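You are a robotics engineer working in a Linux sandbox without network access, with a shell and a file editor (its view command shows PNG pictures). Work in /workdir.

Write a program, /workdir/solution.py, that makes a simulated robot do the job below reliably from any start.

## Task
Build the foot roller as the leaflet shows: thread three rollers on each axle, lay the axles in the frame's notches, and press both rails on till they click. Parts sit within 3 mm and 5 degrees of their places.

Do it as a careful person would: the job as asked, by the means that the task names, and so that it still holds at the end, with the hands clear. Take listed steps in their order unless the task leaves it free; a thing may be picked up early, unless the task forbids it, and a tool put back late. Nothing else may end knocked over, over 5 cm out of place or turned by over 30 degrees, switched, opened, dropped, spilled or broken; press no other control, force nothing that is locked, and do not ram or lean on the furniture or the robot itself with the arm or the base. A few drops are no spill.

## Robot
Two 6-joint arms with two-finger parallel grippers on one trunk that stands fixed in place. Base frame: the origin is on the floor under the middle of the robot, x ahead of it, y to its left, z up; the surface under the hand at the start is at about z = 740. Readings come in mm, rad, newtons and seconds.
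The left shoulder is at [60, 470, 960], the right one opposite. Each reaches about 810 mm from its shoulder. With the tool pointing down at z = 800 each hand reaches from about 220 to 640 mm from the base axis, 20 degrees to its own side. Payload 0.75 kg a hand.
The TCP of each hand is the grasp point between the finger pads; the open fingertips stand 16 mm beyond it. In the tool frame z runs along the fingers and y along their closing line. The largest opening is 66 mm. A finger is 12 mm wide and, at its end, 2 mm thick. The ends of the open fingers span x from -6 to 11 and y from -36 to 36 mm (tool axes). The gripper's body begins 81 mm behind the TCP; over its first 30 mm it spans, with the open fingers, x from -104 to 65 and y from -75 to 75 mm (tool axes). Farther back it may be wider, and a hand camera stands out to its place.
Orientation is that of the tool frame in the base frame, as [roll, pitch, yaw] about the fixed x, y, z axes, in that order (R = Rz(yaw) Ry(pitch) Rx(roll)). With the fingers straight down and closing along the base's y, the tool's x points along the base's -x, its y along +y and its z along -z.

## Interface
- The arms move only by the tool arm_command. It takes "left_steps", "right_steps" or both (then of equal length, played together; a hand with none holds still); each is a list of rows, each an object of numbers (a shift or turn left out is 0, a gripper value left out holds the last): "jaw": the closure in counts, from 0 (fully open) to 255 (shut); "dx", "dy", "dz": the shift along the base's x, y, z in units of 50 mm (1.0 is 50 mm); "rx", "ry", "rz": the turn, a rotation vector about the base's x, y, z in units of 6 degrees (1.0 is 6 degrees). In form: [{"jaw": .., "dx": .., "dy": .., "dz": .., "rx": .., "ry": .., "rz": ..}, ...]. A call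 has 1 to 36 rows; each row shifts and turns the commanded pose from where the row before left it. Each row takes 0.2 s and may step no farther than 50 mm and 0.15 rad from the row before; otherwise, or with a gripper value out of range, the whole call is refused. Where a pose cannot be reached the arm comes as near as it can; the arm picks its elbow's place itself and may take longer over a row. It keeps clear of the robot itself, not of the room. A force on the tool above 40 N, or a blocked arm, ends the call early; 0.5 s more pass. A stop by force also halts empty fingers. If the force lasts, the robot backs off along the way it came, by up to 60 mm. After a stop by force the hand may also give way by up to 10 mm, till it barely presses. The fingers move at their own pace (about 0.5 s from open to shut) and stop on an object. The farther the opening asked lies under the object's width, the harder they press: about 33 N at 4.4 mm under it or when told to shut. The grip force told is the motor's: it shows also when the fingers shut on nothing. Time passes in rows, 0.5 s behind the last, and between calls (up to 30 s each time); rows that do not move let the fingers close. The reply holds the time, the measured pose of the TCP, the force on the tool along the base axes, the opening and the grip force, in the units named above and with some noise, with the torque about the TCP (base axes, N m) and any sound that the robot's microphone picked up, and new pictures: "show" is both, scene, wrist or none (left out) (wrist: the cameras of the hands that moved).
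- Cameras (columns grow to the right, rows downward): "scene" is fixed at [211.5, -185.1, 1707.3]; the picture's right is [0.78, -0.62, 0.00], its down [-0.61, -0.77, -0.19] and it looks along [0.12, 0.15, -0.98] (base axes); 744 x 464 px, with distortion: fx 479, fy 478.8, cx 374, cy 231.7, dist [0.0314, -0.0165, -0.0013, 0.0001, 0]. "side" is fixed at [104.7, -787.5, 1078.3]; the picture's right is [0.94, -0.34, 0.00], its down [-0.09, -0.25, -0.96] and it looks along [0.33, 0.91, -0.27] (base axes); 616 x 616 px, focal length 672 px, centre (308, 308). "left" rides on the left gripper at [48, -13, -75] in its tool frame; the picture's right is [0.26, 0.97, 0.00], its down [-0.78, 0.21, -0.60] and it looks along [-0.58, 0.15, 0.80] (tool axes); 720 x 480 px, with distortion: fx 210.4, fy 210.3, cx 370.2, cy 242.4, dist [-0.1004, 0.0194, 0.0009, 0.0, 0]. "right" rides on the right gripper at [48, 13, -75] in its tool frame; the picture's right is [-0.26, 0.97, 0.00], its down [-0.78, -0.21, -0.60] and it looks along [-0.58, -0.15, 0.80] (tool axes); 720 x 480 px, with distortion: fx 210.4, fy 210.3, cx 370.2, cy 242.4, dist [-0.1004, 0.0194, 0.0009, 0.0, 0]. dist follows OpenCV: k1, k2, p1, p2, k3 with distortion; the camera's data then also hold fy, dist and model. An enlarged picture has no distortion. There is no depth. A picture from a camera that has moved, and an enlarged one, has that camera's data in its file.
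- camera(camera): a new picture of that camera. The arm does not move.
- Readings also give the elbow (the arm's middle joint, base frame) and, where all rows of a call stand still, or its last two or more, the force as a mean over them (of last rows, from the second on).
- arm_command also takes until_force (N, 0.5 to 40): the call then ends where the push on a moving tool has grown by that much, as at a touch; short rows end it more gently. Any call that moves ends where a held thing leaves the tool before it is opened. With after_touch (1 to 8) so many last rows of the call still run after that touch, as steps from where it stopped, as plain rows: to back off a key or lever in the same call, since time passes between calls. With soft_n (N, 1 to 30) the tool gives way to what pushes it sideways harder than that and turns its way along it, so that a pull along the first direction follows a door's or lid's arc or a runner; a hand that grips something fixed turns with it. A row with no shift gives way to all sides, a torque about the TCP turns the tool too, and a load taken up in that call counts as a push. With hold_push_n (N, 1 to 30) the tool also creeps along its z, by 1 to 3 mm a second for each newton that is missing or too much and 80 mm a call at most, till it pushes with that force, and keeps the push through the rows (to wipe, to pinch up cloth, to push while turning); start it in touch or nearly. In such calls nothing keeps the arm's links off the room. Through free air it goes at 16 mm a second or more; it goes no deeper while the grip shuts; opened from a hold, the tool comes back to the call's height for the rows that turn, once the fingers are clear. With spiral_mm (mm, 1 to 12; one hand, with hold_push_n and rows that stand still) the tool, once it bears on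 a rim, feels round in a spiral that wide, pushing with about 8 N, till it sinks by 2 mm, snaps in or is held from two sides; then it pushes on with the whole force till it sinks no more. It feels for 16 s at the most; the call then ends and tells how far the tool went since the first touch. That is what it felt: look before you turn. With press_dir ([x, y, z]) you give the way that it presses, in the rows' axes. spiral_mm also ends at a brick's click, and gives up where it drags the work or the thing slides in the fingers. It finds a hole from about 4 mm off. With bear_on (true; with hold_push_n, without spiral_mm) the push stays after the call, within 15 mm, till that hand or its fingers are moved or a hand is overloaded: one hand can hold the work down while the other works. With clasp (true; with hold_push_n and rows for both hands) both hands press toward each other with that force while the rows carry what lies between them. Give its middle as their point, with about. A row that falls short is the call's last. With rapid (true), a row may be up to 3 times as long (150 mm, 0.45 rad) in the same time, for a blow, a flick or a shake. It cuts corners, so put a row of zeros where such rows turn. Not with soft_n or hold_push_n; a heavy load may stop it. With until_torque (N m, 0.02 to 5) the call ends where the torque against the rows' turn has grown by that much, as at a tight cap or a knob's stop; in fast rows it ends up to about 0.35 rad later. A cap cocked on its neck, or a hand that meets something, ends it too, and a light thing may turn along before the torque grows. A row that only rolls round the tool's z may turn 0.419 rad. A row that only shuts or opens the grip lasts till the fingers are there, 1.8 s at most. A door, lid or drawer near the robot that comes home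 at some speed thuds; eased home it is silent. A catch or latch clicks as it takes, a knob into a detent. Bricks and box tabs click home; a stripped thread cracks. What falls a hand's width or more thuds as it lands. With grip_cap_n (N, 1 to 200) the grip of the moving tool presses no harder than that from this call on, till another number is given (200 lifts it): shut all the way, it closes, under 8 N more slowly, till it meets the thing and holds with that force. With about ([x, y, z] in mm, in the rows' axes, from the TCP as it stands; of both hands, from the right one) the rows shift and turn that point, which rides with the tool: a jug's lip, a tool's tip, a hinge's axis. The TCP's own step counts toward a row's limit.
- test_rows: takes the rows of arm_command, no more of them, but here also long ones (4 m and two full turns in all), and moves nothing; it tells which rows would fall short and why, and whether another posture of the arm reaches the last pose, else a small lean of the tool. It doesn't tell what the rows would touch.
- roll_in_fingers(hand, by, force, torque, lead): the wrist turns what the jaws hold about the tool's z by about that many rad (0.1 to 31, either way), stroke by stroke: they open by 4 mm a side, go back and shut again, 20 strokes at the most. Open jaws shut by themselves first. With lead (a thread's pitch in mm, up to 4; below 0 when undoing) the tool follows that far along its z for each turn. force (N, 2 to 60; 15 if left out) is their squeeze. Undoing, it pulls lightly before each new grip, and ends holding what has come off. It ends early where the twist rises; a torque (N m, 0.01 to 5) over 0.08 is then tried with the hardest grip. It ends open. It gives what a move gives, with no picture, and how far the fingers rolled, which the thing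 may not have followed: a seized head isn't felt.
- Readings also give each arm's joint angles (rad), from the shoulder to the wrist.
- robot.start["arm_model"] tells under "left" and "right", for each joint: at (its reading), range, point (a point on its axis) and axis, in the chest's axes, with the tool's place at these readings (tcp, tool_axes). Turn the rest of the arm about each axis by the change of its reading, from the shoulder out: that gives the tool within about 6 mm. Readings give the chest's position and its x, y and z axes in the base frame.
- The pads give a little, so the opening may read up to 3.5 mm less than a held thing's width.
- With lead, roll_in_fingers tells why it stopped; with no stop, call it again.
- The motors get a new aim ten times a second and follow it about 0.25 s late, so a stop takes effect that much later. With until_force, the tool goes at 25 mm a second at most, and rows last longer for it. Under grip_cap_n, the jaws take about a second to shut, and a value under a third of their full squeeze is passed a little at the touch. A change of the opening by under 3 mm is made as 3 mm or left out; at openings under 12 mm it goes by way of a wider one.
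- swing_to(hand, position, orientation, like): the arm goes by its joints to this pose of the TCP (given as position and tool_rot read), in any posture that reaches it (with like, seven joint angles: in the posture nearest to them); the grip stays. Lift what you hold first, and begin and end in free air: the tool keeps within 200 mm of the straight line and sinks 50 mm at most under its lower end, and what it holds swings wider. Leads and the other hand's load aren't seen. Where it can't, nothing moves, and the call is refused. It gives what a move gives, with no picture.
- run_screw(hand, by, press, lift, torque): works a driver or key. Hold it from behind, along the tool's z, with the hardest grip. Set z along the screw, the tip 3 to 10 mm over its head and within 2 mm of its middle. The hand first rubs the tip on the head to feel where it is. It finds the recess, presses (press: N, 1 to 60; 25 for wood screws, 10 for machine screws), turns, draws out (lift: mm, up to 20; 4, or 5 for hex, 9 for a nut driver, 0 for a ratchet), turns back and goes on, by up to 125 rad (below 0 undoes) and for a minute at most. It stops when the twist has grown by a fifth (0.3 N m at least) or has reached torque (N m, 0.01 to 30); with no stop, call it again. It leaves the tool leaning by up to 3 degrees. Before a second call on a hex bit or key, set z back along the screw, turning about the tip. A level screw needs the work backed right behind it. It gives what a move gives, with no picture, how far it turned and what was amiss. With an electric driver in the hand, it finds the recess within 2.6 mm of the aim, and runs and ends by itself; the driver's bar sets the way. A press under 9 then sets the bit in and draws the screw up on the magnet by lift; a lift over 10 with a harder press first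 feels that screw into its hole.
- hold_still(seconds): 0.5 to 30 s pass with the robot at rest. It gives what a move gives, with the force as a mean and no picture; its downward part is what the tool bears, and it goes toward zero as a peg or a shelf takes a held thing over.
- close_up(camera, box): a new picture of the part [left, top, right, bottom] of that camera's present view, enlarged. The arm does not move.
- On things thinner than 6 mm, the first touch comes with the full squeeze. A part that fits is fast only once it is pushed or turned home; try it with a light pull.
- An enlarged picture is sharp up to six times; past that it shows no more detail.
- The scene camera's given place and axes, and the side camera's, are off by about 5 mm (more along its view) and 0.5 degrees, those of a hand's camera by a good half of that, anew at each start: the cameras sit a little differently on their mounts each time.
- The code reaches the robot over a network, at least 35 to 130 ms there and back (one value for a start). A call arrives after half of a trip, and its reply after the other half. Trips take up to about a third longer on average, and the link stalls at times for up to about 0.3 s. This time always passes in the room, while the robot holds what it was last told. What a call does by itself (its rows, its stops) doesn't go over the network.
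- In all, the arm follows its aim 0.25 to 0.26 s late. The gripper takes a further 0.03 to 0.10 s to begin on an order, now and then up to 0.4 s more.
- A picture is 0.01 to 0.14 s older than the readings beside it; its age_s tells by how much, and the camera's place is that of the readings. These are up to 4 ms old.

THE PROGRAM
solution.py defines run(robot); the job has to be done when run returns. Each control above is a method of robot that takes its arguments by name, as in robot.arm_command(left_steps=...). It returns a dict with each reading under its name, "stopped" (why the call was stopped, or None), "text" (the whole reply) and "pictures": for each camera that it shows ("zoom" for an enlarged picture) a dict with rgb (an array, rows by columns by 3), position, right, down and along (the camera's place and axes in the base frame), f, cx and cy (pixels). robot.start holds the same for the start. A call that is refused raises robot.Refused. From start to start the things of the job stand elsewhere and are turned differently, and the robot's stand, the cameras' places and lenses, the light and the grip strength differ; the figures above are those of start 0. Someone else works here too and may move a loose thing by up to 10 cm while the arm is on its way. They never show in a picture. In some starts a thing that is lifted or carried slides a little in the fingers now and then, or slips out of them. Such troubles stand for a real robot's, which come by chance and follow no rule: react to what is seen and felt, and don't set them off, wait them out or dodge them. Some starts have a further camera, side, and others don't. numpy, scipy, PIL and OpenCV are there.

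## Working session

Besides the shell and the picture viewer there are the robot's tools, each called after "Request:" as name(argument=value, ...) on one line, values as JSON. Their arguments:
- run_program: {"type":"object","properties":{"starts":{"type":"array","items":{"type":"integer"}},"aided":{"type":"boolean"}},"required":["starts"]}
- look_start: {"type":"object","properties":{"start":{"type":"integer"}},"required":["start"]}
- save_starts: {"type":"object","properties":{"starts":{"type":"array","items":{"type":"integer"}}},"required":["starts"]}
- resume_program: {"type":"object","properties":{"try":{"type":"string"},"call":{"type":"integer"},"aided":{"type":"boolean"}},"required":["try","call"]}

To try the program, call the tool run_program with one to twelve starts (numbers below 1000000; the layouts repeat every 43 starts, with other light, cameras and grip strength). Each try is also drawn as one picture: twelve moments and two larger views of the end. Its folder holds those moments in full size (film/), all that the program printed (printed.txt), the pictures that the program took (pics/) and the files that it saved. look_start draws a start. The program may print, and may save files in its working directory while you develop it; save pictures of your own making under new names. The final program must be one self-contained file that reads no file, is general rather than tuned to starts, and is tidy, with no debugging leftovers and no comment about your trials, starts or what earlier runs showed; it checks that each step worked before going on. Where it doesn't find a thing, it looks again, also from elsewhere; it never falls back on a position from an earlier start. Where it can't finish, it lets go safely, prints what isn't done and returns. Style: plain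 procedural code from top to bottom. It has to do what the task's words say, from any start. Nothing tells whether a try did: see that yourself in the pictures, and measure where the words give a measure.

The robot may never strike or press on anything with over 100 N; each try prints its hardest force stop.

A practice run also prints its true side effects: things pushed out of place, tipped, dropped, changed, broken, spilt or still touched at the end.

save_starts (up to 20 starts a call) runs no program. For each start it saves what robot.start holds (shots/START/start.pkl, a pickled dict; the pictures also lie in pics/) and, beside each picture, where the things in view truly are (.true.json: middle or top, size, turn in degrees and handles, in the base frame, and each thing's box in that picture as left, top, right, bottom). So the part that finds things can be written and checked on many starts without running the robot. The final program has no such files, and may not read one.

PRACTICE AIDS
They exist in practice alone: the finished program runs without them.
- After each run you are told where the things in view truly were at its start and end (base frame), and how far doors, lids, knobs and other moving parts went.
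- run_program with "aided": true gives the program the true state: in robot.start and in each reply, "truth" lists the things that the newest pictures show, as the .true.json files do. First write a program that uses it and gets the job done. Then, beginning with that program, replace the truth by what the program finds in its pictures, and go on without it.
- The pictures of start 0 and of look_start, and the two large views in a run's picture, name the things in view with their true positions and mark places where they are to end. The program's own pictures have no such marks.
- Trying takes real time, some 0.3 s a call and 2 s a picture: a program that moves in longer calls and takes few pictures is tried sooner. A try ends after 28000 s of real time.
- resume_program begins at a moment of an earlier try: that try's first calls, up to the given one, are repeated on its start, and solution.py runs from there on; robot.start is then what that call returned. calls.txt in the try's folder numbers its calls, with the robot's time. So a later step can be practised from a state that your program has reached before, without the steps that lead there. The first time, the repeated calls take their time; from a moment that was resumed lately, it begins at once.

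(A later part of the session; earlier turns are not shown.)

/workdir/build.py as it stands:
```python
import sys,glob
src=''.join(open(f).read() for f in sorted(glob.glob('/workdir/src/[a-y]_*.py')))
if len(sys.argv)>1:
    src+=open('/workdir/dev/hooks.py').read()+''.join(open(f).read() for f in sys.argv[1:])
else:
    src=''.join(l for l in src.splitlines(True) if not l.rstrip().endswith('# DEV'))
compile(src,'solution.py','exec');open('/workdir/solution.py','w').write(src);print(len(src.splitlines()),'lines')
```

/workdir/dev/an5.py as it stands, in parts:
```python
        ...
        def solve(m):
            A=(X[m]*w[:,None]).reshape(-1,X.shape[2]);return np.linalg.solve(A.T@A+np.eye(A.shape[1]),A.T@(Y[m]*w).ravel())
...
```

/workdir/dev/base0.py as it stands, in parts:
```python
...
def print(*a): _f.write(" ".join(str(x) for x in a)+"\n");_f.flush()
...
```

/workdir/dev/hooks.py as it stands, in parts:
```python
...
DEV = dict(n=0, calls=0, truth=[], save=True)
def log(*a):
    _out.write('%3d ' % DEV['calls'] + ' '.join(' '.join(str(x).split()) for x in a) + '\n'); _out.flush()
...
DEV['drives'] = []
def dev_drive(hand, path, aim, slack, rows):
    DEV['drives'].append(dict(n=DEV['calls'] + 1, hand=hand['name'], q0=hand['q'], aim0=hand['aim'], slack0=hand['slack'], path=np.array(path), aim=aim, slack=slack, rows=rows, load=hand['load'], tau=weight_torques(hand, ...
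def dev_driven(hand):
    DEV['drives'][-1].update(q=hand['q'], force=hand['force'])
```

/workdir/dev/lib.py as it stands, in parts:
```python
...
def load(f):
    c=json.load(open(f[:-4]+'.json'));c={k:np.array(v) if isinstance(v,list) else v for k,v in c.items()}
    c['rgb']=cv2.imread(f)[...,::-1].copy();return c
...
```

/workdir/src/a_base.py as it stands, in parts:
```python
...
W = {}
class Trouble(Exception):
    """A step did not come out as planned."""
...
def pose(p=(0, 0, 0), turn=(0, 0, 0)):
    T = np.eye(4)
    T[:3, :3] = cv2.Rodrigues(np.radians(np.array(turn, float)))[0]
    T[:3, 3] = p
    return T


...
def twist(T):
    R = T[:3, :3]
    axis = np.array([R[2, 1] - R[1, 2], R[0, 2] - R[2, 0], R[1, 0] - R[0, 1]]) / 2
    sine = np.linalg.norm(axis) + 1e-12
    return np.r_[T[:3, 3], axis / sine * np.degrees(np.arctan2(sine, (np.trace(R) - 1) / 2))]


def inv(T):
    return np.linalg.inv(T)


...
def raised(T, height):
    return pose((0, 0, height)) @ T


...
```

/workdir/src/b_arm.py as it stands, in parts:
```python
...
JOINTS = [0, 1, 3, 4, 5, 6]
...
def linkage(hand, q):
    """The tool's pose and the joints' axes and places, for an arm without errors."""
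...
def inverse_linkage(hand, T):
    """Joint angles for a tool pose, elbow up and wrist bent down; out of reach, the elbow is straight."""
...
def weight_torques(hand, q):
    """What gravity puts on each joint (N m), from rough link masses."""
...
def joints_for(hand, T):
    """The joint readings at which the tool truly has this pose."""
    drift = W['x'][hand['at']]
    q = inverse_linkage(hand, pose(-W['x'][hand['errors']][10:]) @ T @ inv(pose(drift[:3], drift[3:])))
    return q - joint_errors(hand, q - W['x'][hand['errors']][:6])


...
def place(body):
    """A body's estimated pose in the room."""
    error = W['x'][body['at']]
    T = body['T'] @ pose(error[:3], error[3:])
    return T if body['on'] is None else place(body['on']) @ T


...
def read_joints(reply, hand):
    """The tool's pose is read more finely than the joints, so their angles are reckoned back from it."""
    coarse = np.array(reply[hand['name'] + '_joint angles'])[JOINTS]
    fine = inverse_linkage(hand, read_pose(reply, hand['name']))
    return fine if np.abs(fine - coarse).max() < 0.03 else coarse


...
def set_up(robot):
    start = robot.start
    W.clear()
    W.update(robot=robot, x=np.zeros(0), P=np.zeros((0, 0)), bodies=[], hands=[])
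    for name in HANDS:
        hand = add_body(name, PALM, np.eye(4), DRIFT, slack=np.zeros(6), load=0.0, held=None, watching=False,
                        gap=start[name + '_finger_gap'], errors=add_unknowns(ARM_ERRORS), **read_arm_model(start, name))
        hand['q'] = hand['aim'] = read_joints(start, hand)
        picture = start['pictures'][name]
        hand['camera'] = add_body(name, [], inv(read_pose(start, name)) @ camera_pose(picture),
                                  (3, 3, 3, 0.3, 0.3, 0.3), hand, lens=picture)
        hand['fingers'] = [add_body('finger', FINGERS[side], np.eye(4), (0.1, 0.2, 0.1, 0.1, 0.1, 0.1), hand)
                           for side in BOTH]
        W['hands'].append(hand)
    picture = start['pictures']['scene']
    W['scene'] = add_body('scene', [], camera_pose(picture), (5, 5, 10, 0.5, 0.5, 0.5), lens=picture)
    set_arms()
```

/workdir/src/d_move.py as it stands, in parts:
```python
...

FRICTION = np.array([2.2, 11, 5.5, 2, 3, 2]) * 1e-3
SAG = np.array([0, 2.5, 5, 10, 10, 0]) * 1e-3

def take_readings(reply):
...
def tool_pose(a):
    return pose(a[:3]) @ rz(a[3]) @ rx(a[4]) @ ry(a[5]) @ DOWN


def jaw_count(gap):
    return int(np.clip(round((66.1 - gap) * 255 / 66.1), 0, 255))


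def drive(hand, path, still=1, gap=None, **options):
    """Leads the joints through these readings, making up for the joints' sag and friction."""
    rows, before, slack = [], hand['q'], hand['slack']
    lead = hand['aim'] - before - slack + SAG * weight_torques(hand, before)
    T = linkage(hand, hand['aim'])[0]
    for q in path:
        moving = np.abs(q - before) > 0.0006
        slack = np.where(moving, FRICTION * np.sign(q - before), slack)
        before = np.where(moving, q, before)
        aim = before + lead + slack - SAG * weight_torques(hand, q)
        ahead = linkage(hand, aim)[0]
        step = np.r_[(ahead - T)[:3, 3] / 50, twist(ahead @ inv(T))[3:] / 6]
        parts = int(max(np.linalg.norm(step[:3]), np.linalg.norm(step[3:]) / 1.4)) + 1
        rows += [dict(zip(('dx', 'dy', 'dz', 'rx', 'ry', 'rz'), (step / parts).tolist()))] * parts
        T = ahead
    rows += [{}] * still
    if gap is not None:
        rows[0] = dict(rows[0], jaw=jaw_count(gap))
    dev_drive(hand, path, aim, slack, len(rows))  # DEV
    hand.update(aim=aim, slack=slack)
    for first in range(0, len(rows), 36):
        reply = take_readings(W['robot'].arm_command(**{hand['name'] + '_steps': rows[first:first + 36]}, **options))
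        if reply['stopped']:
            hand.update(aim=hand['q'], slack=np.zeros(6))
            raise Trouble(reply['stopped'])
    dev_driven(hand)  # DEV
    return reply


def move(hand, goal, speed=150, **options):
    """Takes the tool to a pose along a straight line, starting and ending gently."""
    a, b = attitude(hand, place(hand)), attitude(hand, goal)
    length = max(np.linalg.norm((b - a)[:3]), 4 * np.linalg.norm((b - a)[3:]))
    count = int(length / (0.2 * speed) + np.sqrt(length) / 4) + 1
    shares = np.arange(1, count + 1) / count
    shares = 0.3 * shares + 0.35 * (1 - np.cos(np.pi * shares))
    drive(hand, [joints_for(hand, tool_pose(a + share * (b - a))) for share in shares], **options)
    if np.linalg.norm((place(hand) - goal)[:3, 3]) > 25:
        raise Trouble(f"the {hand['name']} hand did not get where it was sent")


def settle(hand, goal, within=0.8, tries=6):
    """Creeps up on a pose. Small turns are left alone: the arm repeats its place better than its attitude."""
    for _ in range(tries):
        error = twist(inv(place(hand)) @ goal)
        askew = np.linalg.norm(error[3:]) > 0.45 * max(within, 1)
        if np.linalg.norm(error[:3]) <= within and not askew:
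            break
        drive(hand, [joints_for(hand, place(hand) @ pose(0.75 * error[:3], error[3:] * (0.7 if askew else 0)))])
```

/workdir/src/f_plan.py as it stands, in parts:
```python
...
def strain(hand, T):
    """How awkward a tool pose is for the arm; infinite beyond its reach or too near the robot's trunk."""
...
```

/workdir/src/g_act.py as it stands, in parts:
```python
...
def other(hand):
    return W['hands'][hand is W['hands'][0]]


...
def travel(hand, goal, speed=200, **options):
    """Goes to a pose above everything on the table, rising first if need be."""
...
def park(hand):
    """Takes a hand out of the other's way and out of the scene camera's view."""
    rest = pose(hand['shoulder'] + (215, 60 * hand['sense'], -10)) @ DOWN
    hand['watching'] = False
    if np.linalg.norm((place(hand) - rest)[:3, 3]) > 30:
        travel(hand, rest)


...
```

```bash
cd /workdir && grep -v '^ *[0-9]* look [0-9]' runs/019_start1/out.txt | awk '$1>=430' | cut -c1-330 | awk '(!/HELD/ || NR%5==0) && !/TRUE (ribbed|knobbly|smooth)/' | grep -v Traceback | awk '$1<475 || $1>545'| sed -n 1,75p
```

```text
434 grasp left axle miss [ 0. 0.3 -0.5] gap 38.9
437 post [ 477.9 -237.5 867.8 89.6 0. -38. ] 3.2
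447 over 30 [ 0.2 0.2 0.1 0.2 0.2 -0. ]
447 TRUE axle [465.0, -135.0, 810.0] -90.0 90 est-true [ 0. 0.6 -0.6] hd -0.1 pitch -0.1
454 HELD axle t 585 [ 5.2 -0.3 7.6] tilt 90 est-true [ 1. 0.1 -0.7] pitch -0.2 gap 38.9
458 over 13 [-0.8 6.6 -3.6 0.5 0.3 -0.2]
458 TRUE axle [464.0, -132.0, 786.0] -91.0 90 est-true [-0.1 0.6 -0.4] hd -0.3 pitch -0.2
458 TRUE frame [464.0, -80.0, 766.0] -90.0 0 est-true [0.7 0.4 0.5] hd -89.9 pitch -0.1
459 down [-0.8 -9.4 5.5 -0.7 -0.2 -0.3]
459 TRUE axle [463.0, -140.0, 790.0] -90.0 90 est-true [ 0.9 0.9 -0.6] hd -0.0 pitch 0.3
462 TRUE axle [466.0, -143.0, 784.0] -88.0 86 est-true [-2.6 7.7 -4.2] hd -0.6 pitch 0.1
462 TRUE frame [463.0, -80.0, 766.0] -91.0 0 est-true [0.7 0.1 0.5] hd -90.5 pitch -0.1
462 PLAN axle cost 2.4 take left[478. 85. 777. -0. 0. -12.] off 0 put left[466. -77. 787. -0. -24. -12.] off 0
546 over 30 [-2.4 2. -3.1 0.3 0.3 0.4]
546 TRUE axle [462.0, -24.0, 806.0] -91.0 89 est-true [-0.8 -0.2 -0. ] hd -0.2 pitch -0.5
547 HELD axle t 698 [ 4.5 -0. 8.2] tilt 90 est-true [-0.7 0.4 0.4] pitch 0.2 gap 38.9
553 over 13 [ 0.1 -0.2 0.6 -0.1 -0.2 -0.1]
553 TRUE axle [464.0, -25.0, 793.0] -91.0 90 est-true [-0.4 0.2 0.2] hd -0.5 pitch 0.2
553 TRUE frame [463.0, -80.0, 766.0] -91.0 0 est-true [0.1 0.3 0.5] hd -90.5 pitch -0.1
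554 HELD axle t 704 [ 5.6 -0. 7. ] tilt 91 est-true [ 0.3 -0.1 -0.7] pitch 0.8 gap 38.9
554 down [ 2.7 -4.4 4.3 -0.7 -0.7 -0.2]
554 TRUE axle [466.0, -27.0, 786.0] -90.0 91 est-true [ 0.3 -0.1 -0.7] hd -0.4 pitch 0.8
557 TRUE axle [466.0, -25.0, 779.0] -91.0 90 est-true [-0.3 0.3 -0. ] hd -0.4 pitch 0.5
557 TRUE frame [463.0, -80.0, 766.0] -91.0 0 est-true [0.2 0.2 0.5] hd -90.5 pitch -0.1
557 PLAN rail cost 1.4 take right[ 283. -136. 762. 81. -0. 0.] off 28 put right[ 384. -103. 806. 90. 0. -0.] off 28
568 grasp right rail miss [0.7 0.2 0.4] gap 15.1
569 HELD rail t 726 [-23.6 -0.9 14.7] tilt 0 est-true [-1. -0.7 0.3] pitch 0.3 gap 15.1
571 post [226.5 -40.3 908.8 -9.4 0. -38. ] 3.6
576 HELD rail t 736 [-24. -0.8 14.5] tilt 0 est-true [-0.6 -0.7 -2.1] pitch -0.1 gap 15.1
580 over 24 [ 0.1 -0.7 -0.1 -0.3 -0.2 0.1]
580 TRUE rail [384.0, -79.0, 816.0] -90.0 0 est-true [-0.4 -0.1 -0.6] hd -90.3 pitch 0.1
582 HELD rail t 740 [-23.5 -0.6 15. ] tilt 0 est-true [-0.4 0.1 -0.2] pitch 0.0 gap 15.1
586 over 12 [-0.3 -0.3 -0.5 0.2 0.1 0.2]
586 TRUE rail [384.0, -79.0, 804.0] -90.0 0 est-true [-0. 0.2 -1.1] hd -90.2 pitch -0.2
587 down 7 [-1.1 0.6 9.1 0.2 0.2 -0. ] [0. 0.4 2.9]
588 down 4 [-0. -0.5 4.5 -0.1 -0. -0.2] [-4.9 -5.4 6.3]
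589 down 1 [-0.1 -0.4 4.2 -0.1 -0. -0.2] [-8.2 -9.2 9.8]
593 TRUE rail [384.0, -79.0, 796.0] -91.0 3 est-true [-1.1 -0.5 -0.6] hd -90.7 pitch 1.8
593 TRUE frame [463.0, -80.0, 766.0] -91.0 0 est-true [-0.2 0.3 0.5] hd -90.4 pitch -0.1
599 press 0 10 time: 761.5 left_position: [273.2, 402.2, 952.5] left_tool_rot: [-3.059, -0.045, -3.122] left_ft_force: [-3.5, -0.2, -1.2] left_mean force: [-4.39, 0.28, -1.88] left_moment: [0.03, -0.22, 0.01] left_f [-1.7 2.1 13.9] [-6.3 -6.1 12.8] ['stopped', 'text', 'time', 'chest position', 'chest axes', 'truth', 'pictures']
599 TRUE rail [385.0, -78.0, 796.0] -90.0 3 est-true [-1.9 -1.5 -0.6] hd -90.6 pitch 1.8
599 TRUE frame [463.0, -80.0, 766.0] -91.0 0 est-true [-0.2 0.3 0.5] hd -90.4 pitch -0.1
600 press 0 20 time: 764.5 left_position: [273.4, 402.1, 952.6] left_tool_rot: [-3.059, -0.045, -3.122] left_ft_force: [-4.0, 0.1, -0.9] left_mean force: [-3.67, 0.18, -1.48] left_moment: [0.03, -0.19, -0.01] left_f [-2.1 3. 13.4] [-8.4 -8.2 21.4] ['stopped', 'text', 'time', 'chest position', 'chest axes', 'truth', 'pictures']
600 TRUE rail [386.0, -78.0, 796.0] -90.0 2 est-true [-2.9 -1.5 -0.6] hd -90.6 pitch 1.8
600 TRUE frame [463.0, -80.0, 766.0] -91.0 0 est-true [-0.2 0.3 0.5] hd -90.4 pitch -0.1
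601 press 0 30 time: 767.5 left_position: [273.7, 402.1, 952.6] left_tool_rot: [-3.059, -0.045, -3.121] left_ft_force: [-3.6, -0.1, -0.2] left_mean force: [-3.31, 0.07, -1.12] left_moment: [0.01, -0.16, -0.04] left_ [-2.2 3.7 13.6] [ -8.9 -10.4 33.1] ['stopped', 'text', 'time', 'chest position', 'chest axes', 'truth', 'pictures'
601 TRUE rail [386.0, -78.0, 796.0] -90.0 2 est-true [-2.9 -1.5 -0.6] hd -90.6 pitch 1.8
601 TRUE frame [464.0, -79.0, 766.0] -91.0 0 est-true [-1.2 -0.7 0.5] hd -90.4 pitch -0.1
```

```bash
cd /workdir && cat > dev/an6.py <<'EOF'
import pickle,sys,numpy as np
np.set_printoptions(precision=1,suppress=True,linewidth=220)
D=[d for d in pickle.load(open(sys.argv[1]+'/drives.pkl','rb')) if 'q' in d]
a,b=int(sys.argv[2]),int(sys.argv[3])
f=lambda v:' '.join('%6.1f'%(1e3*x) for x in v)
print('n rows | want dq | cmd daim | got dq | aim-q')
for d in D:
    if a<=d['n']<=b: print(d['n'],d['hand'][0],'%2d'%d['rows'],'|',f((d['path'][-1]-d['q0'])[:5]),'|',f((d['aim']-d['aim0'])[:5]),'|',f((d['q']-d['q0'])[:5]),'|',f((d['aim']-d['q'])[:5]))
print([d['q'] for d in D if d['n']<=b][-1], [d['tau'] for d in D if d['n']<=b][-1])
EOF
python3 dev/an6.py runs/019_start1 436 461
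```

```text
n rows | want dq | cmd daim | got dq | aim-q
436 l  3 |    0.0  -50.5  -20.9   30.5   65.3 |    0.0  -50.3  -21.7   30.5   65.1 |   -0.4  -52.2  -16.3   34.6   57.6 |    2.5  -21.7  -30.9    1.6   23.4
437 l 15 |  238.9  568.3 -917.0  337.7 -118.6 |  243.3  582.3 -921.9  340.0 -123.5 |  241.8  559.5 -925.6  342.2 -109.4 |    4.0    1.2  -27.2   -0.6    9.4
438 r 18 |   -7.6  863.0 -601.9  798.3 -233.9 |   -7.6  872.0 -599.8  802.0 -232.5 |    2.4  882.0 -603.9  778.2 -208.0 |    6.5   -4.1    6.9   10.3  -35.6
442 l  5 |   -5.0   46.6   14.3    6.8  -46.7 |   -9.4   46.6   25.0    6.8  -52.6 |   -3.4   39.3   30.1   -0.8  -56.4 |   -2.5    8.1  -33.9    9.9   18.7
446 l  2 |   -0.7    5.6  -12.3    1.4    6.6 |   -0.7    5.6  -23.3    1.4   12.6 |   -0.2    4.4   -7.2    1.2    5.3 |   -3.0    9.3  -50.1   10.1   26.0
447 l  2 |   -0.6    4.0  -11.1    1.3    7.1 |   -0.6    3.9  -11.2    1.3    7.1 |   -1.2    4.7  -13.4    1.1    8.0 |   -2.3    8.5  -47.9   10.3   25.2
448 l  4 |    1.0   25.7    8.0   -6.7  -37.6 |    5.1   25.7   19.2  -10.8  -43.7 |   -1.5   28.0    5.7   -2.9  -37.4 |    4.2    6.2  -34.4    2.4   18.9
449 l  2 |    1.7   -1.5    1.1   -2.0    0.5 |    1.7  -23.5    1.1   -2.0    0.0 |    1.4    0.4   -0.7   -6.8   -0.6 |    4.5  -17.7  -32.7    7.1   19.5
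453 l  2 |    1.5   -3.0    4.6   -2.0   -1.4 |    1.5   -3.0    4.6   -2.0   -1.4 |    0.5   -0.7    1.4   -3.1   -1.4 |    5.6  -20.0  -29.5    8.2   19.4
454 l  2 |    1.5   -2.9    4.5   -2.0   -1.6 |    1.5   -2.9    4.6   -2.0   -1.6 |   -0.2    0.3    0.4   -1.0    1.8 |    7.3  -23.1  -25.4    7.3   16.1
455 l  2 |    1.8   -1.5    0.1   -2.0    1.5 |    1.8   -1.5   -0.0   -2.0    7.5 |   -0.0   -1.5    9.5   -3.1   -7.1 |    9.1  -23.1  -34.9    8.4   30.7
456 l  2 |    1.1   -1.9   -3.2    4.5    2.6 |    1.1   -1.9  -14.2    8.5    2.6 |    3.1    0.0  -22.0    7.1   19.5 |    7.1  -25.0  -27.2    9.8   13.8
457 l  2 |   -1.5   -1.5   12.1    0.7  -10.7 |   -5.9   -1.4   23.1    0.7  -16.7 |   -2.7   -0.7   22.7    5.5  -25.1 |    3.9  -25.8  -26.7    5.0   22.2
458 l  2 |   -0.2   -2.7   -0.5    0.5    3.2 |    0.0   -2.7   -0.0    0.0    9.2 |   -1.8   -3.5   17.3    0.1   -2.6 |    5.7  -25.0  -44.0    4.9   33.9
459 l  3 |    2.5   26.7  -28.7   -7.1   -6.8 |    6.9   48.6  -39.7  -11.1  -12.9 |    6.9   19.5  -41.9   -7.6    0.5 |    5.6    4.1  -41.8    1.4   20.5
461 l  6 |    3.7 -247.3  371.2  -25.2 -123.6 |    3.2 -267.6  383.0  -25.3 -123.5 |    0.2 -229.6  350.0  -23.9 -108.8 |    4.5  -33.0   -9.9    5.1   13.2
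[ 1.   1.   1.  -0.   0.5  1.2] [ 0.  10.6  4.4  0.   0.5  0. ]
```

```bash
cd /workdir && cat > dev/x7.py <<'EOF'
def main(robot):
    set_up(robot); L, R = W['hands']
    park(R)
    T = tool_pose(np.array([458, -131, 830, -180, 36, 24.]))
    move(L, T)
    C = linkage(L, L['aim'])[0]; out = []
    def step(tag, d):
        nonlocal C
        d = np.array(d, float)
        row = dict(zip(('dx', 'dy', 'dz', 'rx', 'ry', 'rz'), np.r_[d[:3] / 50, d[3:] / 6].tolist())) if d.any() else {}
        r = take_readings(robot.arm_command(left_steps=[row] + [{}] * 6))
        C2 = pose(turn=d[3:]) @ C; C2[:3, 3] = C[:3, 3] + d[:3]; C = C2
        Tq, axes, places = linkage(L, L['q'])
        F, M = np.array(r['left_mean force']), np.array(r.get('left_mean moment', r['left_moment']))
        tau = np.cross(axes, Tq[:3, 3] - places) @ F / 1000 + axes @ M
        out.append(dict(tag=tag, q=L['q'], aim=inverse_linkage(L, C), tau=tau, err=twist(inv(C) @ Tq), coarse=np.array(r['left_joint angles'])[JOINTS], keys=list(r)))
    for i in range(4): step('zero', [0] * 6)
    for i in range(6): step('tiny', [0, 0, -.01, 0, 0, 0])
    for i in range(14): step('down', [0, 0, -.7, 0, 0, 0])
    for i in range(14): step('rot', [0, 0, 0, .15, 0, 0])
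    for i in range(14): step('up', [0, 0, 1.5, 0, 0, 0])
    for i in range(14): step('in', [-.5, .7, 0, 0, 0, 0])
    pickle.dump(out, open('x7.pkl', 'wb'))
EOF
python3 build.py dev/x7.py
```

```text
1220 lines
```

Request:
run_program(starts=[1])

```text
start 1: the program ran to its end; ended at 143 s after 68 calls; force stops 0; side effects: none; picture: runs/020_start1/film.png
truly, at the start (base frame, mm): roller frame middle [465.0, -80.0, 766.0], turned -90.0 degrees; roller axle middle [420.0, -231.0, 762.0], turned -90.0 degrees; ribbed roller middle [352.0, 225.0, 768.0], turned -90.0 degrees; knobbly roller middle [352.0, 155.0, 768.0], turned -90.0 degrees; ribbed roller middle [430.0, 225.0, 768.0], turned -90.0 degrees; roller axle middle [420.0, -271.0, 762.0], turned -90.0 degrees; knobbly roller middle [430.0, 155.0, 768.0], turned -90.0 degrees; smooth roller middle [508.0, 225.0, 768.0], turned -90.0 degrees; knobbly roller middle [430.0, 85.0, 768.0], turned -90.0 degrees; roller axle middle [420.0, -307.0, 762.0], turned -90.0 degrees; ribbed roller middle [508.0, 155.0, 768.0], turned -90.0 degrees; knobbly roller middle [508.0, 85.0, 768.0], turned -90.0 degrees; ribbed roller middle [352.0, 85.0, 768.0], turned -90.0 degrees; keeper rail middle [286.0, -113.0, 747.0], turned -99.0 degrees; keeper rail middle [349.0, -174.0, 747.0], turned 85.0 degrees; leaflet middle [689.0, -50.0, 873.0], turned -89.0 degrees
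truly, at the end (base frame, mm): roller frame middle [465.0, -80.0, 766.0], turned -90.0 degrees; roller axle middle [420.0, -231.0, 762.0], turned -90.0 degrees; ribbed roller middle [352.0, 225.0, 768.0], turned -90.0 degrees; knobbly roller middle [352.0, 155.0, 768.0], turned -90.0 degrees; ribbed roller middle [430.0, 225.0, 768.0], turned -90.0 degrees; roller axle middle [420.0, -271.0, 762.0], turned -90.0 degrees; knobbly roller middle [430.0, 155.0, 768.0], turned -90.0 degrees; smooth roller middle [508.0, 225.0, 768.0], turned -90.0 degrees; knobbly roller middle [430.0, 85.0, 768.0], turned -90.0 degrees; roller axle middle [420.0, -307.0, 762.0], turned -90.0 degrees; ribbed roller middle [508.0, 155.0, 768.0], turned -90.0 degrees; knobbly roller middle [508.0, 85.0, 768.0], turned -90.0 degrees; ribbed roller middle [352.0, 85.0, 768.0], turned -90.0 degrees; keeper rail middle [286.0, -113.0, 747.0], turned -99.0 degrees; keeper rail middle [349.0, -174.0, 747.0], turned 85.0 degrees; star knob middle [335.0, -495.0, 750.0], turned 90.0 degrees
```

```bash
cd /workdir && python3 - <<'EOF'
import pickle,numpy as np
D=pickle.load(open('runs/020_start1/x7.pkl','rb'))
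print([k for k in D[0]['keys'] if 'right' not in k], D[0]['q'])
f=lambda v,k=1e3,fm='%5.1f':' '.join(fm%(k*x) for x in v)
for d in D: print('%4s'%d['tag'],'| aim',f((d['aim']-D[0]['aim'])[[0,1,2,4]],fm='%4.0f'),'| q',f((d['q']-D[0]['q'])[[0,1,2,4]],fm='%4.0f'),'| tau',f(d['tau'][[0,1,2,4]],1,'%5.2f'))
EOF
```

```text
['stopped', 'text', 'time', 'left_position', 'left_tool_rot', 'left_ft_force', 'left_mean force', 'left_moment', 'left_finger_gap', 'left_gripper_force', 'left_joint angles', 'left_elbow', "left joints allow a turn about the tool's z of", 'chest position', 'chest axes', 'pictures'] [ 1.00053887  1.11356977  0.65325064 -0.08451077  0.66949209 -1.95940775]
zero | aim    0    0    0    0 | q    0    0    0    0 | tau  0.03  1.32  4.12  3.44
zero | aim    0    0    0    0 | q   -0    1   -1   -1 | tau -0.05  1.02  3.54  3.01
zero | aim    0    0    0    0 | q    0    2   -3    1 | tau -0.00  0.71  3.02  2.62
zero | aim    0    0    0    0 | q   -0    2   -4    1 | tau  0.14  0.48  2.62  2.35
tiny | aim    0    0    0   -0 | q   -0    2   -4    1 | tau -0.19  0.39  2.30  2.08
tiny | aim    0    0    0   -0 | q   -0    3   -5    1 | tau  0.01  0.21  1.97  1.81
tiny | aim    0    0    0   -0 | q   -0    3   -5    1 | tau -0.14  0.20  1.78  1.65
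tiny | aim    0    0    0   -0 | q   -0    3   -5    1 | tau  0.14  0.03  1.52  1.45
tiny | aim    0    0    0   -0 | q   -1    5   -7    2 | tau -0.03 -0.05  1.31  1.28
tiny | aim    0    0    0   -0 | q   -1    5   -8    3 | tau  0.06 -0.30  1.01  1.09
down | aim    0    1    0   -1 | q   -1    4   -3   -4 | tau  0.18 -2.53 -2.69 -1.47
down | aim    0    2    1   -3 | q   -1    4   -2   -5 | tau  0.24 -2.21 -2.04 -0.97
down | aim    0    3    1   -4 | q   -1    5   -1   -6 | tau  0.22 -2.40 -2.23 -1.10
down | aim    0    4    1   -5 | q   -2    6   -2   -8 | tau  0.09 -2.03 -1.57 -0.65
down | aim    0    5    1   -7 | q   -2    5    3  -12 | tau  0.11 -1.85 -1.13 -0.25
down | aim    0    6    2   -8 | q   -2    7   -1   -8 | tau -0.00 -2.38 -1.85 -0.72
down | aim    0    7    2   -9 | q   -2    9    1  -11 | tau -0.39 -0.08  1.86  1.83
down | aim    0    9    2  -11 | q   -2    9    1  -11 | tau -0.32 -0.72  1.33  1.64
down | aim    0   10    2  -12 | q   -2   10    0  -11 | tau -0.31 -0.76  1.31  1.64
down | aim    0   11    3  -13 | q   -2   10    0  -12 | tau -0.13 -0.57  1.46  1.69
down | aim    0   12    3  -15 | q   -2   13   -1  -13 | tau -0.25 -0.76  1.33  1.70
down | aim    0   13    3  -16 | q   -2   13   -1  -13 | tau -0.13 -0.83  1.11  1.49
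down | aim    0   14    3  -17 | q   -2   13   -0  -14 | tau -0.21 -0.80  0.99  1.40
down | aim    0   15    3  -18 | q   -2   13    6  -25 | tau  0.12 -2.21 -1.75 -0.73
 rot | aim    0   17   -1  -13 | q   -1   15    4  -21 | tau -0.03 -2.06 -1.40 -0.47
 rot | aim    1   19   -5   -9 | q   -2   15    5  -23 | tau -0.10 -1.72 -1.09 -0.31
 rot | aim    1   20  -10   -4 | q   -2   16    4  -19 | tau -0.04 -0.15  1.13  1.00
 rot | aim    1   22  -14    1 | q   -2   18   -4  -11 | tau -0.14  0.70  2.66  2.16
 rot | aim    2   24  -19    6 | q   -2   21   -9   -5 | tau -0.13  1.66  4.34  3.43
 rot | aim    2   26  -24   12 | q   -2   22  -11   -4 | tau -0.29  0.74  2.70  2.22
 rot | aim    2   28  -28   17 | q   -2   20   -7   -5 | tau -0.60  0.89  3.03  2.48
 rot | aim    3   29  -33   22 | q   -2   26  -22   10 | tau -0.82  1.45  4.20  3.43
 rot | aim    3   31  -38   27 | q   -2   26  -24   11 | tau -0.84  1.25  3.84  3.21
 rot | aim    4   33  -43   32 | q   -1   31  -35   22 | tau -0.01 -0.97  0.09  0.58
 rot | aim    4   35  -48   37 | q   -1   32  -35   22 | tau  0.11 -1.29 -0.48  0.11
 rot | aim    4   37  -53   43 | q   -1   32  -41   29 | tau -0.22  1.82  4.47  3.66
 rot | aim    5   39  -58   48 | q   -1   37  -50   35 | tau -0.45  1.59  4.26  3.57
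 rot | aim    5   42  -63   53 | q   -0   44  -65   51 | tau -0.61  1.72  4.40  3.76
  up | aim    5   39  -64   56 | q   -0   44  -65   51 | tau -0.32  0.85  2.30  1.92
  up | aim    5   37  -64   59 | q    1   45  -70   56 | tau -0.34  1.80  3.66  2.95
  up | aim    5   35  -65   62 | q    0   42  -73   60 | tau -0.30  1.14  2.77  2.46
  up | aim    5   33  -66   64 | q    0   45  -80   66 | tau -0.36  0.07  0.89  0.87
  up | aim    5   31  -67   67 | q    1   44  -75   64 | tau -0.13  0.86  1.40  0.99
  up | aim    5   29  -68   70 | q    1   45  -81   72 | tau -0.08  2.21  3.05  2.15
  up | aim    5   27  -69   73 | q    1   45  -80   72 | tau  0.55 -0.89 -2.18 -1.89
  up | aim    5   24  -70   76 | q    2   46  -83   75 | tau  0.20 -0.60 -2.38 -2.35
  up | aim    5   22  -71   79 | q    2   45  -80   74 | tau  0.33 -0.33 -2.45 -2.58
  up | aim    5   21  -72   83 | q    1   45  -81   80 | tau  0.11  1.76  0.38 -0.51
  up | aim    5   19  -73   86 | q    1   44  -78   82 | tau  0.61 -0.17 -3.41 -3.58
  up | aim    5   17  -74   89 | q    1   42  -75   82 | tau -0.01  2.77  1.04 -0.24
  up | aim    5   15  -76   92 | q    1   42  -85   91 | tau -0.10  3.65  3.26  1.73
  up | aim    5   13  -77   95 | q    1   42  -87   93 | tau  0.32  0.21 -2.48 -2.79
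  in | aim    5    6  -63   88 | q    1   42  -88   94 | tau  0.27  0.43 -2.02 -2.42
  in | aim    5   -0  -50   82 | q    1   40  -73   88 | tau  0.57 -0.27 -4.32 -4.42
  in | aim    5   -7  -38   76 | q    2   33  -58   81 | tau  0.47 -0.33 -4.49 -4.49
  in | aim    5  -13  -25   70 | q    1   23  -37   69 | tau  0.39  0.20 -3.67 -3.85
  in | aim    5  -19  -13   64 | q    2   14  -21   63 | tau  0.43 -0.24 -4.60 -4.44
  in | aim    5  -25   -1   58 | q    2    8  -10   57 | tau  0.33 -0.20 -4.62 -4.41
  in | aim    5  -31   10   52 | q    2   -2    7   50 | tau  0.49 -0.22 -4.71 -4.42
  in | aim    6  -36   21   47 | q    2   -5   13   48 | tau  0.29 -0.18 -4.61 -4.31
  in | aim    6  -42   32   41 | q    1  -11   29   37 | tau  0.20 -0.01 -4.62 -4.29
  in | aim    6  -47   43   36 | q    1  -15   37   33 | tau  0.33 -0.16 -4.65 -4.23
  in | aim    6  -53   54   31 | q    2  -21   49   28 | tau  0.36  0.11 -4.57 -4.20
  in | aim    6  -58   64   25 | q    2  -24   53   26 | tau  0.37 -0.05 -4.64 -4.22
  in | aim    6  -63   74   20 | q    2  -29   64   21 | tau  0.38 -0.01 -4.67 -4.20
  in | aim    6  -68   84   16 | q    2  -36   79   13 | tau  0.45 -0.08 -4.68 -4.11
```

```bash
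cd /workdir && cat > dev/an7.py <<'EOF'
import pickle,sys,numpy as np
np.set_printoptions(precision=1,suppress=True,linewidth=220)
for run in sys.argv[1:]:
  D=[d for d in pickle.load(open(run+'/drives.pkl','rb')) if 'q' in d]
  for h in ('left','right'):
    for j in range(6):
        A=[];y=[]
        for d in D:
            if d['hand']!=h or d['rows']<=len(d['path']) : continue
            P=np.vstack([d['q0'],d['path']])[:,j]; dd=np.diff(P)
            s=np.sign(dd[-1]); k=len(dd)-1
            while k>0 and np.sign(dd[k-1])==s: k-=1
            if abs(P[-1]-P[k])<0.03: continue
            t=d['tau'][j]
            A.append([1,s,s*abs(t),t,np.clip(dd[-1],-.05,.05)]); y.append(1e3*(d['aim']-d['q'])[j])
        A=np.array(A);y=np.array(y)
        if len(y)<10: continue
        w=np.ones(len(y))
        for it in range(10):
            c=np.linalg.solve((A.T*w)@A+1e-3*np.eye(5),(A.T*w)@y); r=y-A@c; w=1/(1+(r/5)**2)
        print(run[-10:],h,j+1,len(y),'const,F,F*tau,sag,lag',c,'rms %.1f mad %.1f'%(r.std(),np.median(abs(r))),'tau %.1f..%.1f'%(A[:,3].min(),A[:,3].max()))
EOF
python3 dev/an7.py runs/019_start1; grep -n "def camera\|camera(" dev/base0.py | head -3; python3 - <<'EOF'
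import pickle,glob
for f in sorted(glob.glob('/workdir/runs/*/log.pkl'))[-1:]:
    L=pickle.load(open(f,'rb'))
    for n,tag,r,pics,cmd in L[:14]: print(n,tag,list(r)[:5],list(pics))
EOF
```

```text
019_start1 left 1 57 const,F,F*tau,sag,lag [   3.7    4.1    0.     0.  -168.7] rms 3.2 mad 2.2 tau 0.0..0.0
019_start1 left 2 117 const,F,F*tau,sag,lag [27.6  6.6  1.  -3.3 12.5] rms 5.0 mad 2.8 tau 2.6..12.4
019_start1 left 3 86 const,F,F*tau,sag,lag [-19.1  11.3  -1.1  -0.5  44.5] rms 10.6 mad 3.9 tau 2.4..5.2
019_start1 left 4 68 const,F,F*tau,sag,lag [-2.8 -2.7 28.6 46.9 38.2] rms 7.9 mad 4.3 tau -0.4..0.4
019_start1 left 5 113 const,F,F*tau,sag,lag [11.3  2.9 -5.2  9.6 42.9] rms 9.4 mad 4.4 tau -0.0..0.7
019_start1 left 6 97 const,F,F*tau,sag,lag [   2.6    3.3   -0.     0.  -103. ] rms 7.7 mad 4.5 tau -0.0..0.0
019_start1 right 1 23 const,F,F*tau,sag,lag [  8.4   0.9   0.    0.  -44.2] rms 5.4 mad 2.6 tau 0.0..0.0
019_start1 right 2 47 const,F,F*tau,sag,lag [  14.8    7.4    1.2   -2.5 -204.7] rms 7.9 mad 4.6 tau 2.6..9.4
019_start1 right 3 32 const,F,F*tau,sag,lag [  6.2 -97.7  27.9  -0.5 -84.3] rms 11.9 mad 5.3 tau 2.9..4.2
019_start1 right 4 22 const,F,F*tau,sag,lag [-15.9   2.2   6.  -42.2 -10.2] rms 5.3 mad 2.5 tau -0.4..0.2
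019_start1 right 5 46 const,F,F*tau,sag,lag [ -14.     2.5 -102.5   12.9  -24.9] rms 16.8 mad 6.4 tau -0.2..0.2
019_start1 right 6 24 const,F,F*tau,sag,lag [18.1  6.4  0.  -0.  -6. ] rms 11.7 mad 6.8 tau -0.0..0.0
48:    z=S.robot.camera(camera=c);note(z,'cam '+c);print(S.n,'cam',c);return z
1 move ['stopped', 'text', 'time', 'left_position', 'left_tool_rot'] []
2 move ['stopped', 'text', 'time', 'left_position', 'left_tool_rot'] []
3 move ['stopped', 'text', 'time', 'left_position', 'left_tool_rot'] ['right', 'left']
4 move ['stopped', 'text', 'time', 'left_position', 'left_tool_rot'] ['right', 'left']
5 move ['stopped', 'text', 'time', 'left_position', 'left_tool_rot'] ['right', 'left']
6 move ['stopped', 'text', 'time', 'left_position', 'left_tool_rot'] ['right', 'left']
7 move ['stopped', 'text', 'time', 'left_position', 'left_tool_rot'] ['right', 'left']
8 move ['stopped', 'text', 'time', 'left_position', 'left_tool_rot'] ['right', 'left']
9 move ['stopped', 'text', 'time', 'left_position', 'left_tool_rot'] ['right', 'left']
10 move ['stopped', 'text', 'time', 'left_position', 'left_tool_rot'] []
11 cam left ['stopped', 'text', 'taken', 'truth'] ['left']
12 zoom left ['stopped', 'text', '3.83 times; it has an f, cx and cy of its own', 'truth'] ['zoom']
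13 move ['stopped', 'text', 'time', 'left_position', 'left_tool_rot'] []
14 zoom side ['stopped', 'text', '3.78 times; it has an f, cx and cy of its own', 'truth'] ['zoom']
```

```bash
cd /workdir && python3 - <<'EOF'
s=open('src/d_move.py').read()
i=s.index('def drive'); j=s.index('def move')
old=s[i:j]
s=s[:i]+'''def give(hand, q, way):
    """How far the joints rest from their command after moving that way: by friction, and sagging under the weight."""
    torques = weight_torques(hand, q)
    return way * (FRICTION + FRICTION_BY_LOAD * np.abs(torques)) - SAG * torques


def drive(hand, path, still=1, gap=None, **options):
    """Leads the joints through these readings, making up for their give, and learns from where they come to rest."""
    rows, before, way, T = [], hand['rest'], hand['way'], hand['aim']
    for q in path:
        moving = np.abs(q - before) > 0.0006
        way, before = np.where(moving, np.sign(q - before), way), np.where(moving, q, before)
        ahead = linkage(hand, before + hand['lead'] + give(hand, q, way))[0]
        step = np.r_[(ahead - T)[:3, 3] / 50, twist(ahead @ inv(T))[3:] / 6]
        parts = int(max(np.linalg.norm(step[:3]), np.linalg.norm(step[3:]) / 1.4)) + 1
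        rows += [dict(zip(('dx', 'dy', 'dz', 'rx', 'ry', 'rz'), (step / parts).tolist()))] * parts
        T = ahead
    rows += [{}] * still
    if gap is not None:
        rows[0] = dict(rows[0], jaw=jaw_count(gap))
    dev_drive(hand, path, T, way, len(rows))  # DEV
    for first in range(0, len(rows), 36):
        reply = take_readings(W['robot'].arm_command(**{hand['name'] + '_steps': rows[first:first + 36]}, **options))
        if reply['stopped']:
            start_afresh(hand)
            raise Trouble(reply['stopped'])
    hand.update(aim=T, way=way, rest=hand['q'], lead=hand['lead'] + DEV.get('gain', 1) * (before - hand['q']))
    dev_driven(hand)  # DEV
    return reply


def start_afresh(hand):
    """At the start and after a stop, the commanded pose is the measured one."""
    hand.update(aim=linkage(hand, hand['q'])[0], rest=hand['q'], way=np.zeros(6), lead=-give(hand, hand['q'], 0))


'''+s[j:]
i=s.index('def settle')
s=s[:i]+'''def settle(hand, goal, within=0.8, onward=(0, 0, -1), tries=6):
    """Corrects the tool's pose. The joints take a short run at it, each from the side on which it will then go
    onward: so their friction holds them back alike every time."""
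    q = joints_for(hand, goal)
    run_up = RUN_UP * np.sign(joints_for(hand, pose(onward) @ goal) - q)
    for _ in range(tries):
        error = twist(inv(place(hand)) @ goal)
        if np.linalg.norm(error[:3]) <= within and np.linalg.norm(error[3:]) <= 0.6 * within:
            break
        drive(hand, [q - share * run_up for share in (1, 1, 0.5, 0)])
'''
s=s.replace('''FRICTION = np.array([2.2, 11, 5.5, 2, 3, 2]) * 1e-3
SAG = np.array([0, 2.5, 5, 10, 10, 0]) * 1e-3''','''FRICTION = np.array([2.2, 6.5, 3, 2, 3, 2]) * 1e-3
FRICTION_BY_LOAD = 1e-3
SAG = np.array([0, 3, 3, 10, 10, 0]) * 1e-3
RUN_UP = np.array([3, 8, 10, 8, 8, 6]) * 1e-3''')
open('src/d_move.py','w').write(s)
s=open('src/b_arm.py').read()
s=s.replace("slack=np.zeros(6), ","").replace("hand['q'] = hand['aim'] = read_joints(start, hand)","hand['q'] = read_joints(start, hand)\n        start_afresh(hand)")
open('src/b_arm.py','w').write(s)
s=open('dev/hooks.py').read()
i=s.index("def dev_drive(");j=s.index("def dev_driven")
s=s[:i]+'''def dev_drive(hand, path, T, way, rows):
    DEV['drives'].append(dict(n=DEV['calls'] + 1, hand=hand['name'], q0=hand['q'], aim0=inverse_linkage(hand, hand['aim']), path=np.array(path), aim=inverse_linkage(hand, T), way=way, rows=rows, load=hand['load'], tau=weight_torques(hand, path[-1])))
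'''+s[j:]
open('dev/hooks.py','w').write(s)
EOF
cat > dev/x7.py <<'EOF'
def main(robot):
    global RUN_UP
    set_up(robot); L, R = W['hands']; base = RUN_UP.copy()
    for hand, a in ((L, [458, -131, 830, -180, 36, 24.]), (L, [467, -76, 830, 0, -24, -12]), (L, [300, 155, 830, 0, 0, -12]), (R, [385, -103, 830, 90, 0, 0]), (R, [560, -130, 830, 90, -20, 0])):
        park(other(hand)); T = tool_pose(np.array(a, float)); travel(hand, raised(T, 55)); log('strain %.1f' % strain(hand, T))
        for k, gain in ((.5, 1), (1, 1), (1, .7), (2, .7)):
            RUN_UP = base * k; DEV['gain'] = gain; out = []
            def err(G):
                e = twist(inv(place(hand)) @ G); out.append('%.1f/%.1f' % (np.linalg.norm(e[:3]), np.linalg.norm(e[3:])))
            move(hand, raised(T, 55))
            for h in (30, 12):
                G = raised(T, h); move(hand, G, 80); out.append('|'); err(G)
                for i in range(4): settle(hand, G, 0, tries=1); err(G)
            out.append('|')
            for h in (6, 0): move(hand, raised(T, h), 40); err(raised(T, h))
            log(k, gain, *out)
EOF
python3 build.py dev/x7.py
```

```text
1225 lines
```

Request:
run_program(starts=[1])

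```text
start 1: the program ran to its end; ended at 431 s after 271 calls; force stops 0; side effects: none; picture: runs/021_start1/film.png
truly, at the start (base frame, mm): roller frame middle [465.0, -80.0, 766.0], turned -90.0 degrees; roller axle middle [420.0, -231.0, 762.0], turned -90.0 degrees; ribbed roller middle [352.0, 225.0, 768.0], turned -90.0 degrees; knobbly roller middle [352.0, 155.0, 768.0], turned -90.0 degrees; ribbed roller middle [430.0, 225.0, 768.0], turned -90.0 degrees; roller axle middle [420.0, -271.0, 762.0], turned -90.0 degrees; knobbly roller middle [430.0, 155.0, 768.0], turned -90.0 degrees; smooth roller middle [508.0, 225.0, 768.0], turned -90.0 degrees; knobbly roller middle [430.0, 85.0, 768.0], turned -90.0 degrees; roller axle middle [420.0, -307.0, 762.0], turned -90.0 degrees; ribbed roller middle [508.0, 155.0, 768.0], turned -90.0 degrees; knobbly roller middle [508.0, 85.0, 768.0], turned -90.0 degrees; ribbed roller middle [352.0, 85.0, 768.0], turned -90.0 degrees; keeper rail middle [286.0, -113.0, 747.0], turned -99.0 degrees; keeper rail middle [349.0, -174.0, 747.0], turned 85.0 degrees; leaflet middle [689.0, -50.0, 873.0], turned -89.0 degrees
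truly, at the end (base frame, mm): roller frame middle [465.0, -80.0, 766.0], turned -90.0 degrees; roller axle middle [420.0, -231.0, 762.0], turned -90.0 degrees; ribbed roller middle [352.0, 225.0, 768.0], turned -90.0 degrees; knobbly roller middle [352.0, 155.0, 768.0], turned -90.0 degrees; ribbed roller middle [430.0, 225.0, 768.0], turned -90.0 degrees; roller axle middle [420.0, -271.0, 762.0], turned -90.0 degrees; knobbly roller middle [430.0, 155.0, 768.0], turned -90.0 degrees; smooth roller middle [508.0, 225.0, 768.0], turned -90.0 degrees; knobbly roller middle [430.0, 85.0, 768.0], turned -90.0 degrees; roller axle middle [420.0, -307.0, 762.0], turned -90.0 degrees; ribbed roller middle [508.0, 155.0, 768.0], turned -90.0 degrees; knobbly roller middle [508.0, 85.0, 768.0], turned -90.0 degrees; ribbed roller middle [352.0, 85.0, 768.0], turned -90.0 degrees; keeper rail middle [286.0, -113.0, 747.0], turned -99.0 degrees; keeper rail middle [349.0, -174.0, 747.0], turned 85.0 degrees; leaflet middle [689.0, -50.0, 873.0], turned -89.0 degrees
```

```bash
cd /workdir && cat runs/021_start1/out.txt | cut -c1-300
```

```text
  2 strain 1.8
 15 0.5 1 | 1.7/0.3 4.8/0.2 1.8/0.6 3.9/0.5 1.3/0.6 | 0.9/0.3 3.6/0.8 2.2/0.3 1.5/0.4 2.0/0.3 | 2.6/0.2 1.3/0.3
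 28 1 1 | 6.9/0.5 3.3/0.2 2.3/0.1 1.9/0.2 3.2/0.2 | 2.1/0.2 1.7/0.4 2.2/0.3 2.1/0.5 0.7/0.4 | 0.5/0.3 0.5/0.3
 41 1 0.7 | 1.2/0.3 2.2/0.2 1.2/0.3 1.9/0.3 1.1/0.2 | 1.1/0.3 1.9/0.5 2.5/0.4 0.4/0.3 3.2/0.3 | 1.9/0.1 5.0/0.7
 54 2 0.7 | 2.0/0.6 3.2/0.3 1.2/0.5 1.7/0.5 2.9/0.2 | 1.8/0.7 2.4/0.6 1.0/0.4 1.7/0.3 1.0/0.3 | 0.5/0.2 2.3/0.4
 57 strain 1.0
 70 0.5 1 | 4.8/0.7 3.5/0.5 11.4/0.8 8.3/0.3 2.3/0.3 | 0.6/0.3 2.2/0.1 6.8/0.3 0.8/0.7 5.7/0.5 | 1.9/0.1 2.3/0.3
 83 1 1 | 2.5/0.2 4.6/0.3 2.3/0.3 3.6/0.6 4.6/0.6 | 2.3/0.3 3.0/0.3 0.6/0.2 2.4/0.3 2.8/0.3 | 5.0/0.6 2.8/0.5
 96 1 0.7 | 0.9/0.2 1.1/0.4 1.9/0.3 1.1/0.3 2.5/0.3 | 2.5/0.3 0.8/0.1 0.7/0.3 1.5/0.4 1.1/0.2 | 4.3/0.3 0.9/0.5
109 2 0.7 | 1.5/0.5 2.9/0.1 3.5/0.2 3.2/0.3 9.8/0.6 | 7.3/0.7 3.2/0.4 4.4/0.3 0.6/0.3 1.3/0.4 | 2.2/0.2 1.7/0.4
110 strain 0.5
123 0.5 1 | 0.8/0.2 2.1/0.2 1.2/0.3 1.0/0.3 1.6/0.3 | 1.5/0.5 0.5/0.3 1.4/0.2 0.4/0.1 2.1/0.4 | 1.6/0.6 0.7/0.1
136 1 1 | 0.8/0.2 1.3/0.2 1.4/0.1 1.5/0.1 1.9/0.3 | 0.9/0.3 1.0/0.2 2.0/0.3 3.0/0.2 2.3/0.1 | 0.1/0.2 1.1/0.5
149 1 0.7 | 0.4/0.4 1.0/0.4 1.4/0.3 1.0/0.2 1.1/0.4 | 1.2/0.3 1.8/0.3 1.6/0.4 1.3/0.4 1.0/0.2 | 2.0/0.4 0.4/0.1
162 2 0.7 | 1.0/0.3 1.2/0.4 1.1/0.2 0.9/0.4 0.6/0.4 | 0.7/0.2 2.6/0.1 1.5/0.1 1.3/0.1 1.1/0.2 | 1.1/0.2 0.7/0.1
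165 strain 0.3
178 0.5 1 | 1.2/0.3 1.3/0.2 1.5/0.3 3.1/0.1 1.7/0.1 | 1.6/0.2 1.6/0.3 1.2/0.1 0.6/0.2 0.5/0.2 | 0.7/0.2 1.1/0.2
191 1 1 | 1.0/0.3 1.0/0.1 1.1/0.1 1.7/0.2 1.0/0.4 | 0.7/0.2 1.6/0.4 1.6/0.3 2.0/0.2 1.9/0.3 | 1.2/0.2 1.6/0.8
204 1 0.7 | 0.4/0.2 0.5/0.5 1.5/0.3 1.5/0.1 0.1/0.1 | 1.3/0.2 0.7/0.3 0.9/0.3 1.9/0.2 0.8/0.3 | 2.0/0.5 1.4/0.2
217 2 0.7 | 0.9/0.2 1.3/0.1 1.9/0.3 1.6/0.3 1.9/0.4 | 1.2/0.2 1.5/0.3 1.7/0.3 2.0/0.2 0.3/0.2 | 0.8/0.3 0.6/0.3
219 strain 0.6
232 0.5 1 | 3.3/0.3 0.9/0.3 1.6/0.2 0.9/0.2 2.3/0.2 | 3.2/0.2 0.5/0.1 2.3/0.4 1.5/0.3 1.0/0.1 | 5.5/0.8 3.8/0.5
245 1 1 | 1.8/0.5 0.5/0.2 1.0/0.3 0.8/0.2 0.5/0.1 | 0.9/0.2 0.4/0.5 2.3/0.4 1.3/0.4 2.0/0.4 | 2.2/0.5 0.9/0.5
258 1 0.7 | 0.7/0.2 1.1/0.3 1.6/0.3 0.7/0.3 0.5/0.2 | 1.3/0.1 0.8/0.4 1.4/0.2 1.1/0.2 3.2/0.5 | 1.9/0.2 3.5/0.3
271 2 0.7 | 1.5/0.2 1.1/0.2 2.5/0.3 1.4/0.2 0.9/0.2 | 1.1/0.1 1.4/0.1 1.4/0.3 2.5/0.1 3.2/0.2 | 0.6/0.2 2.2/0.5
```

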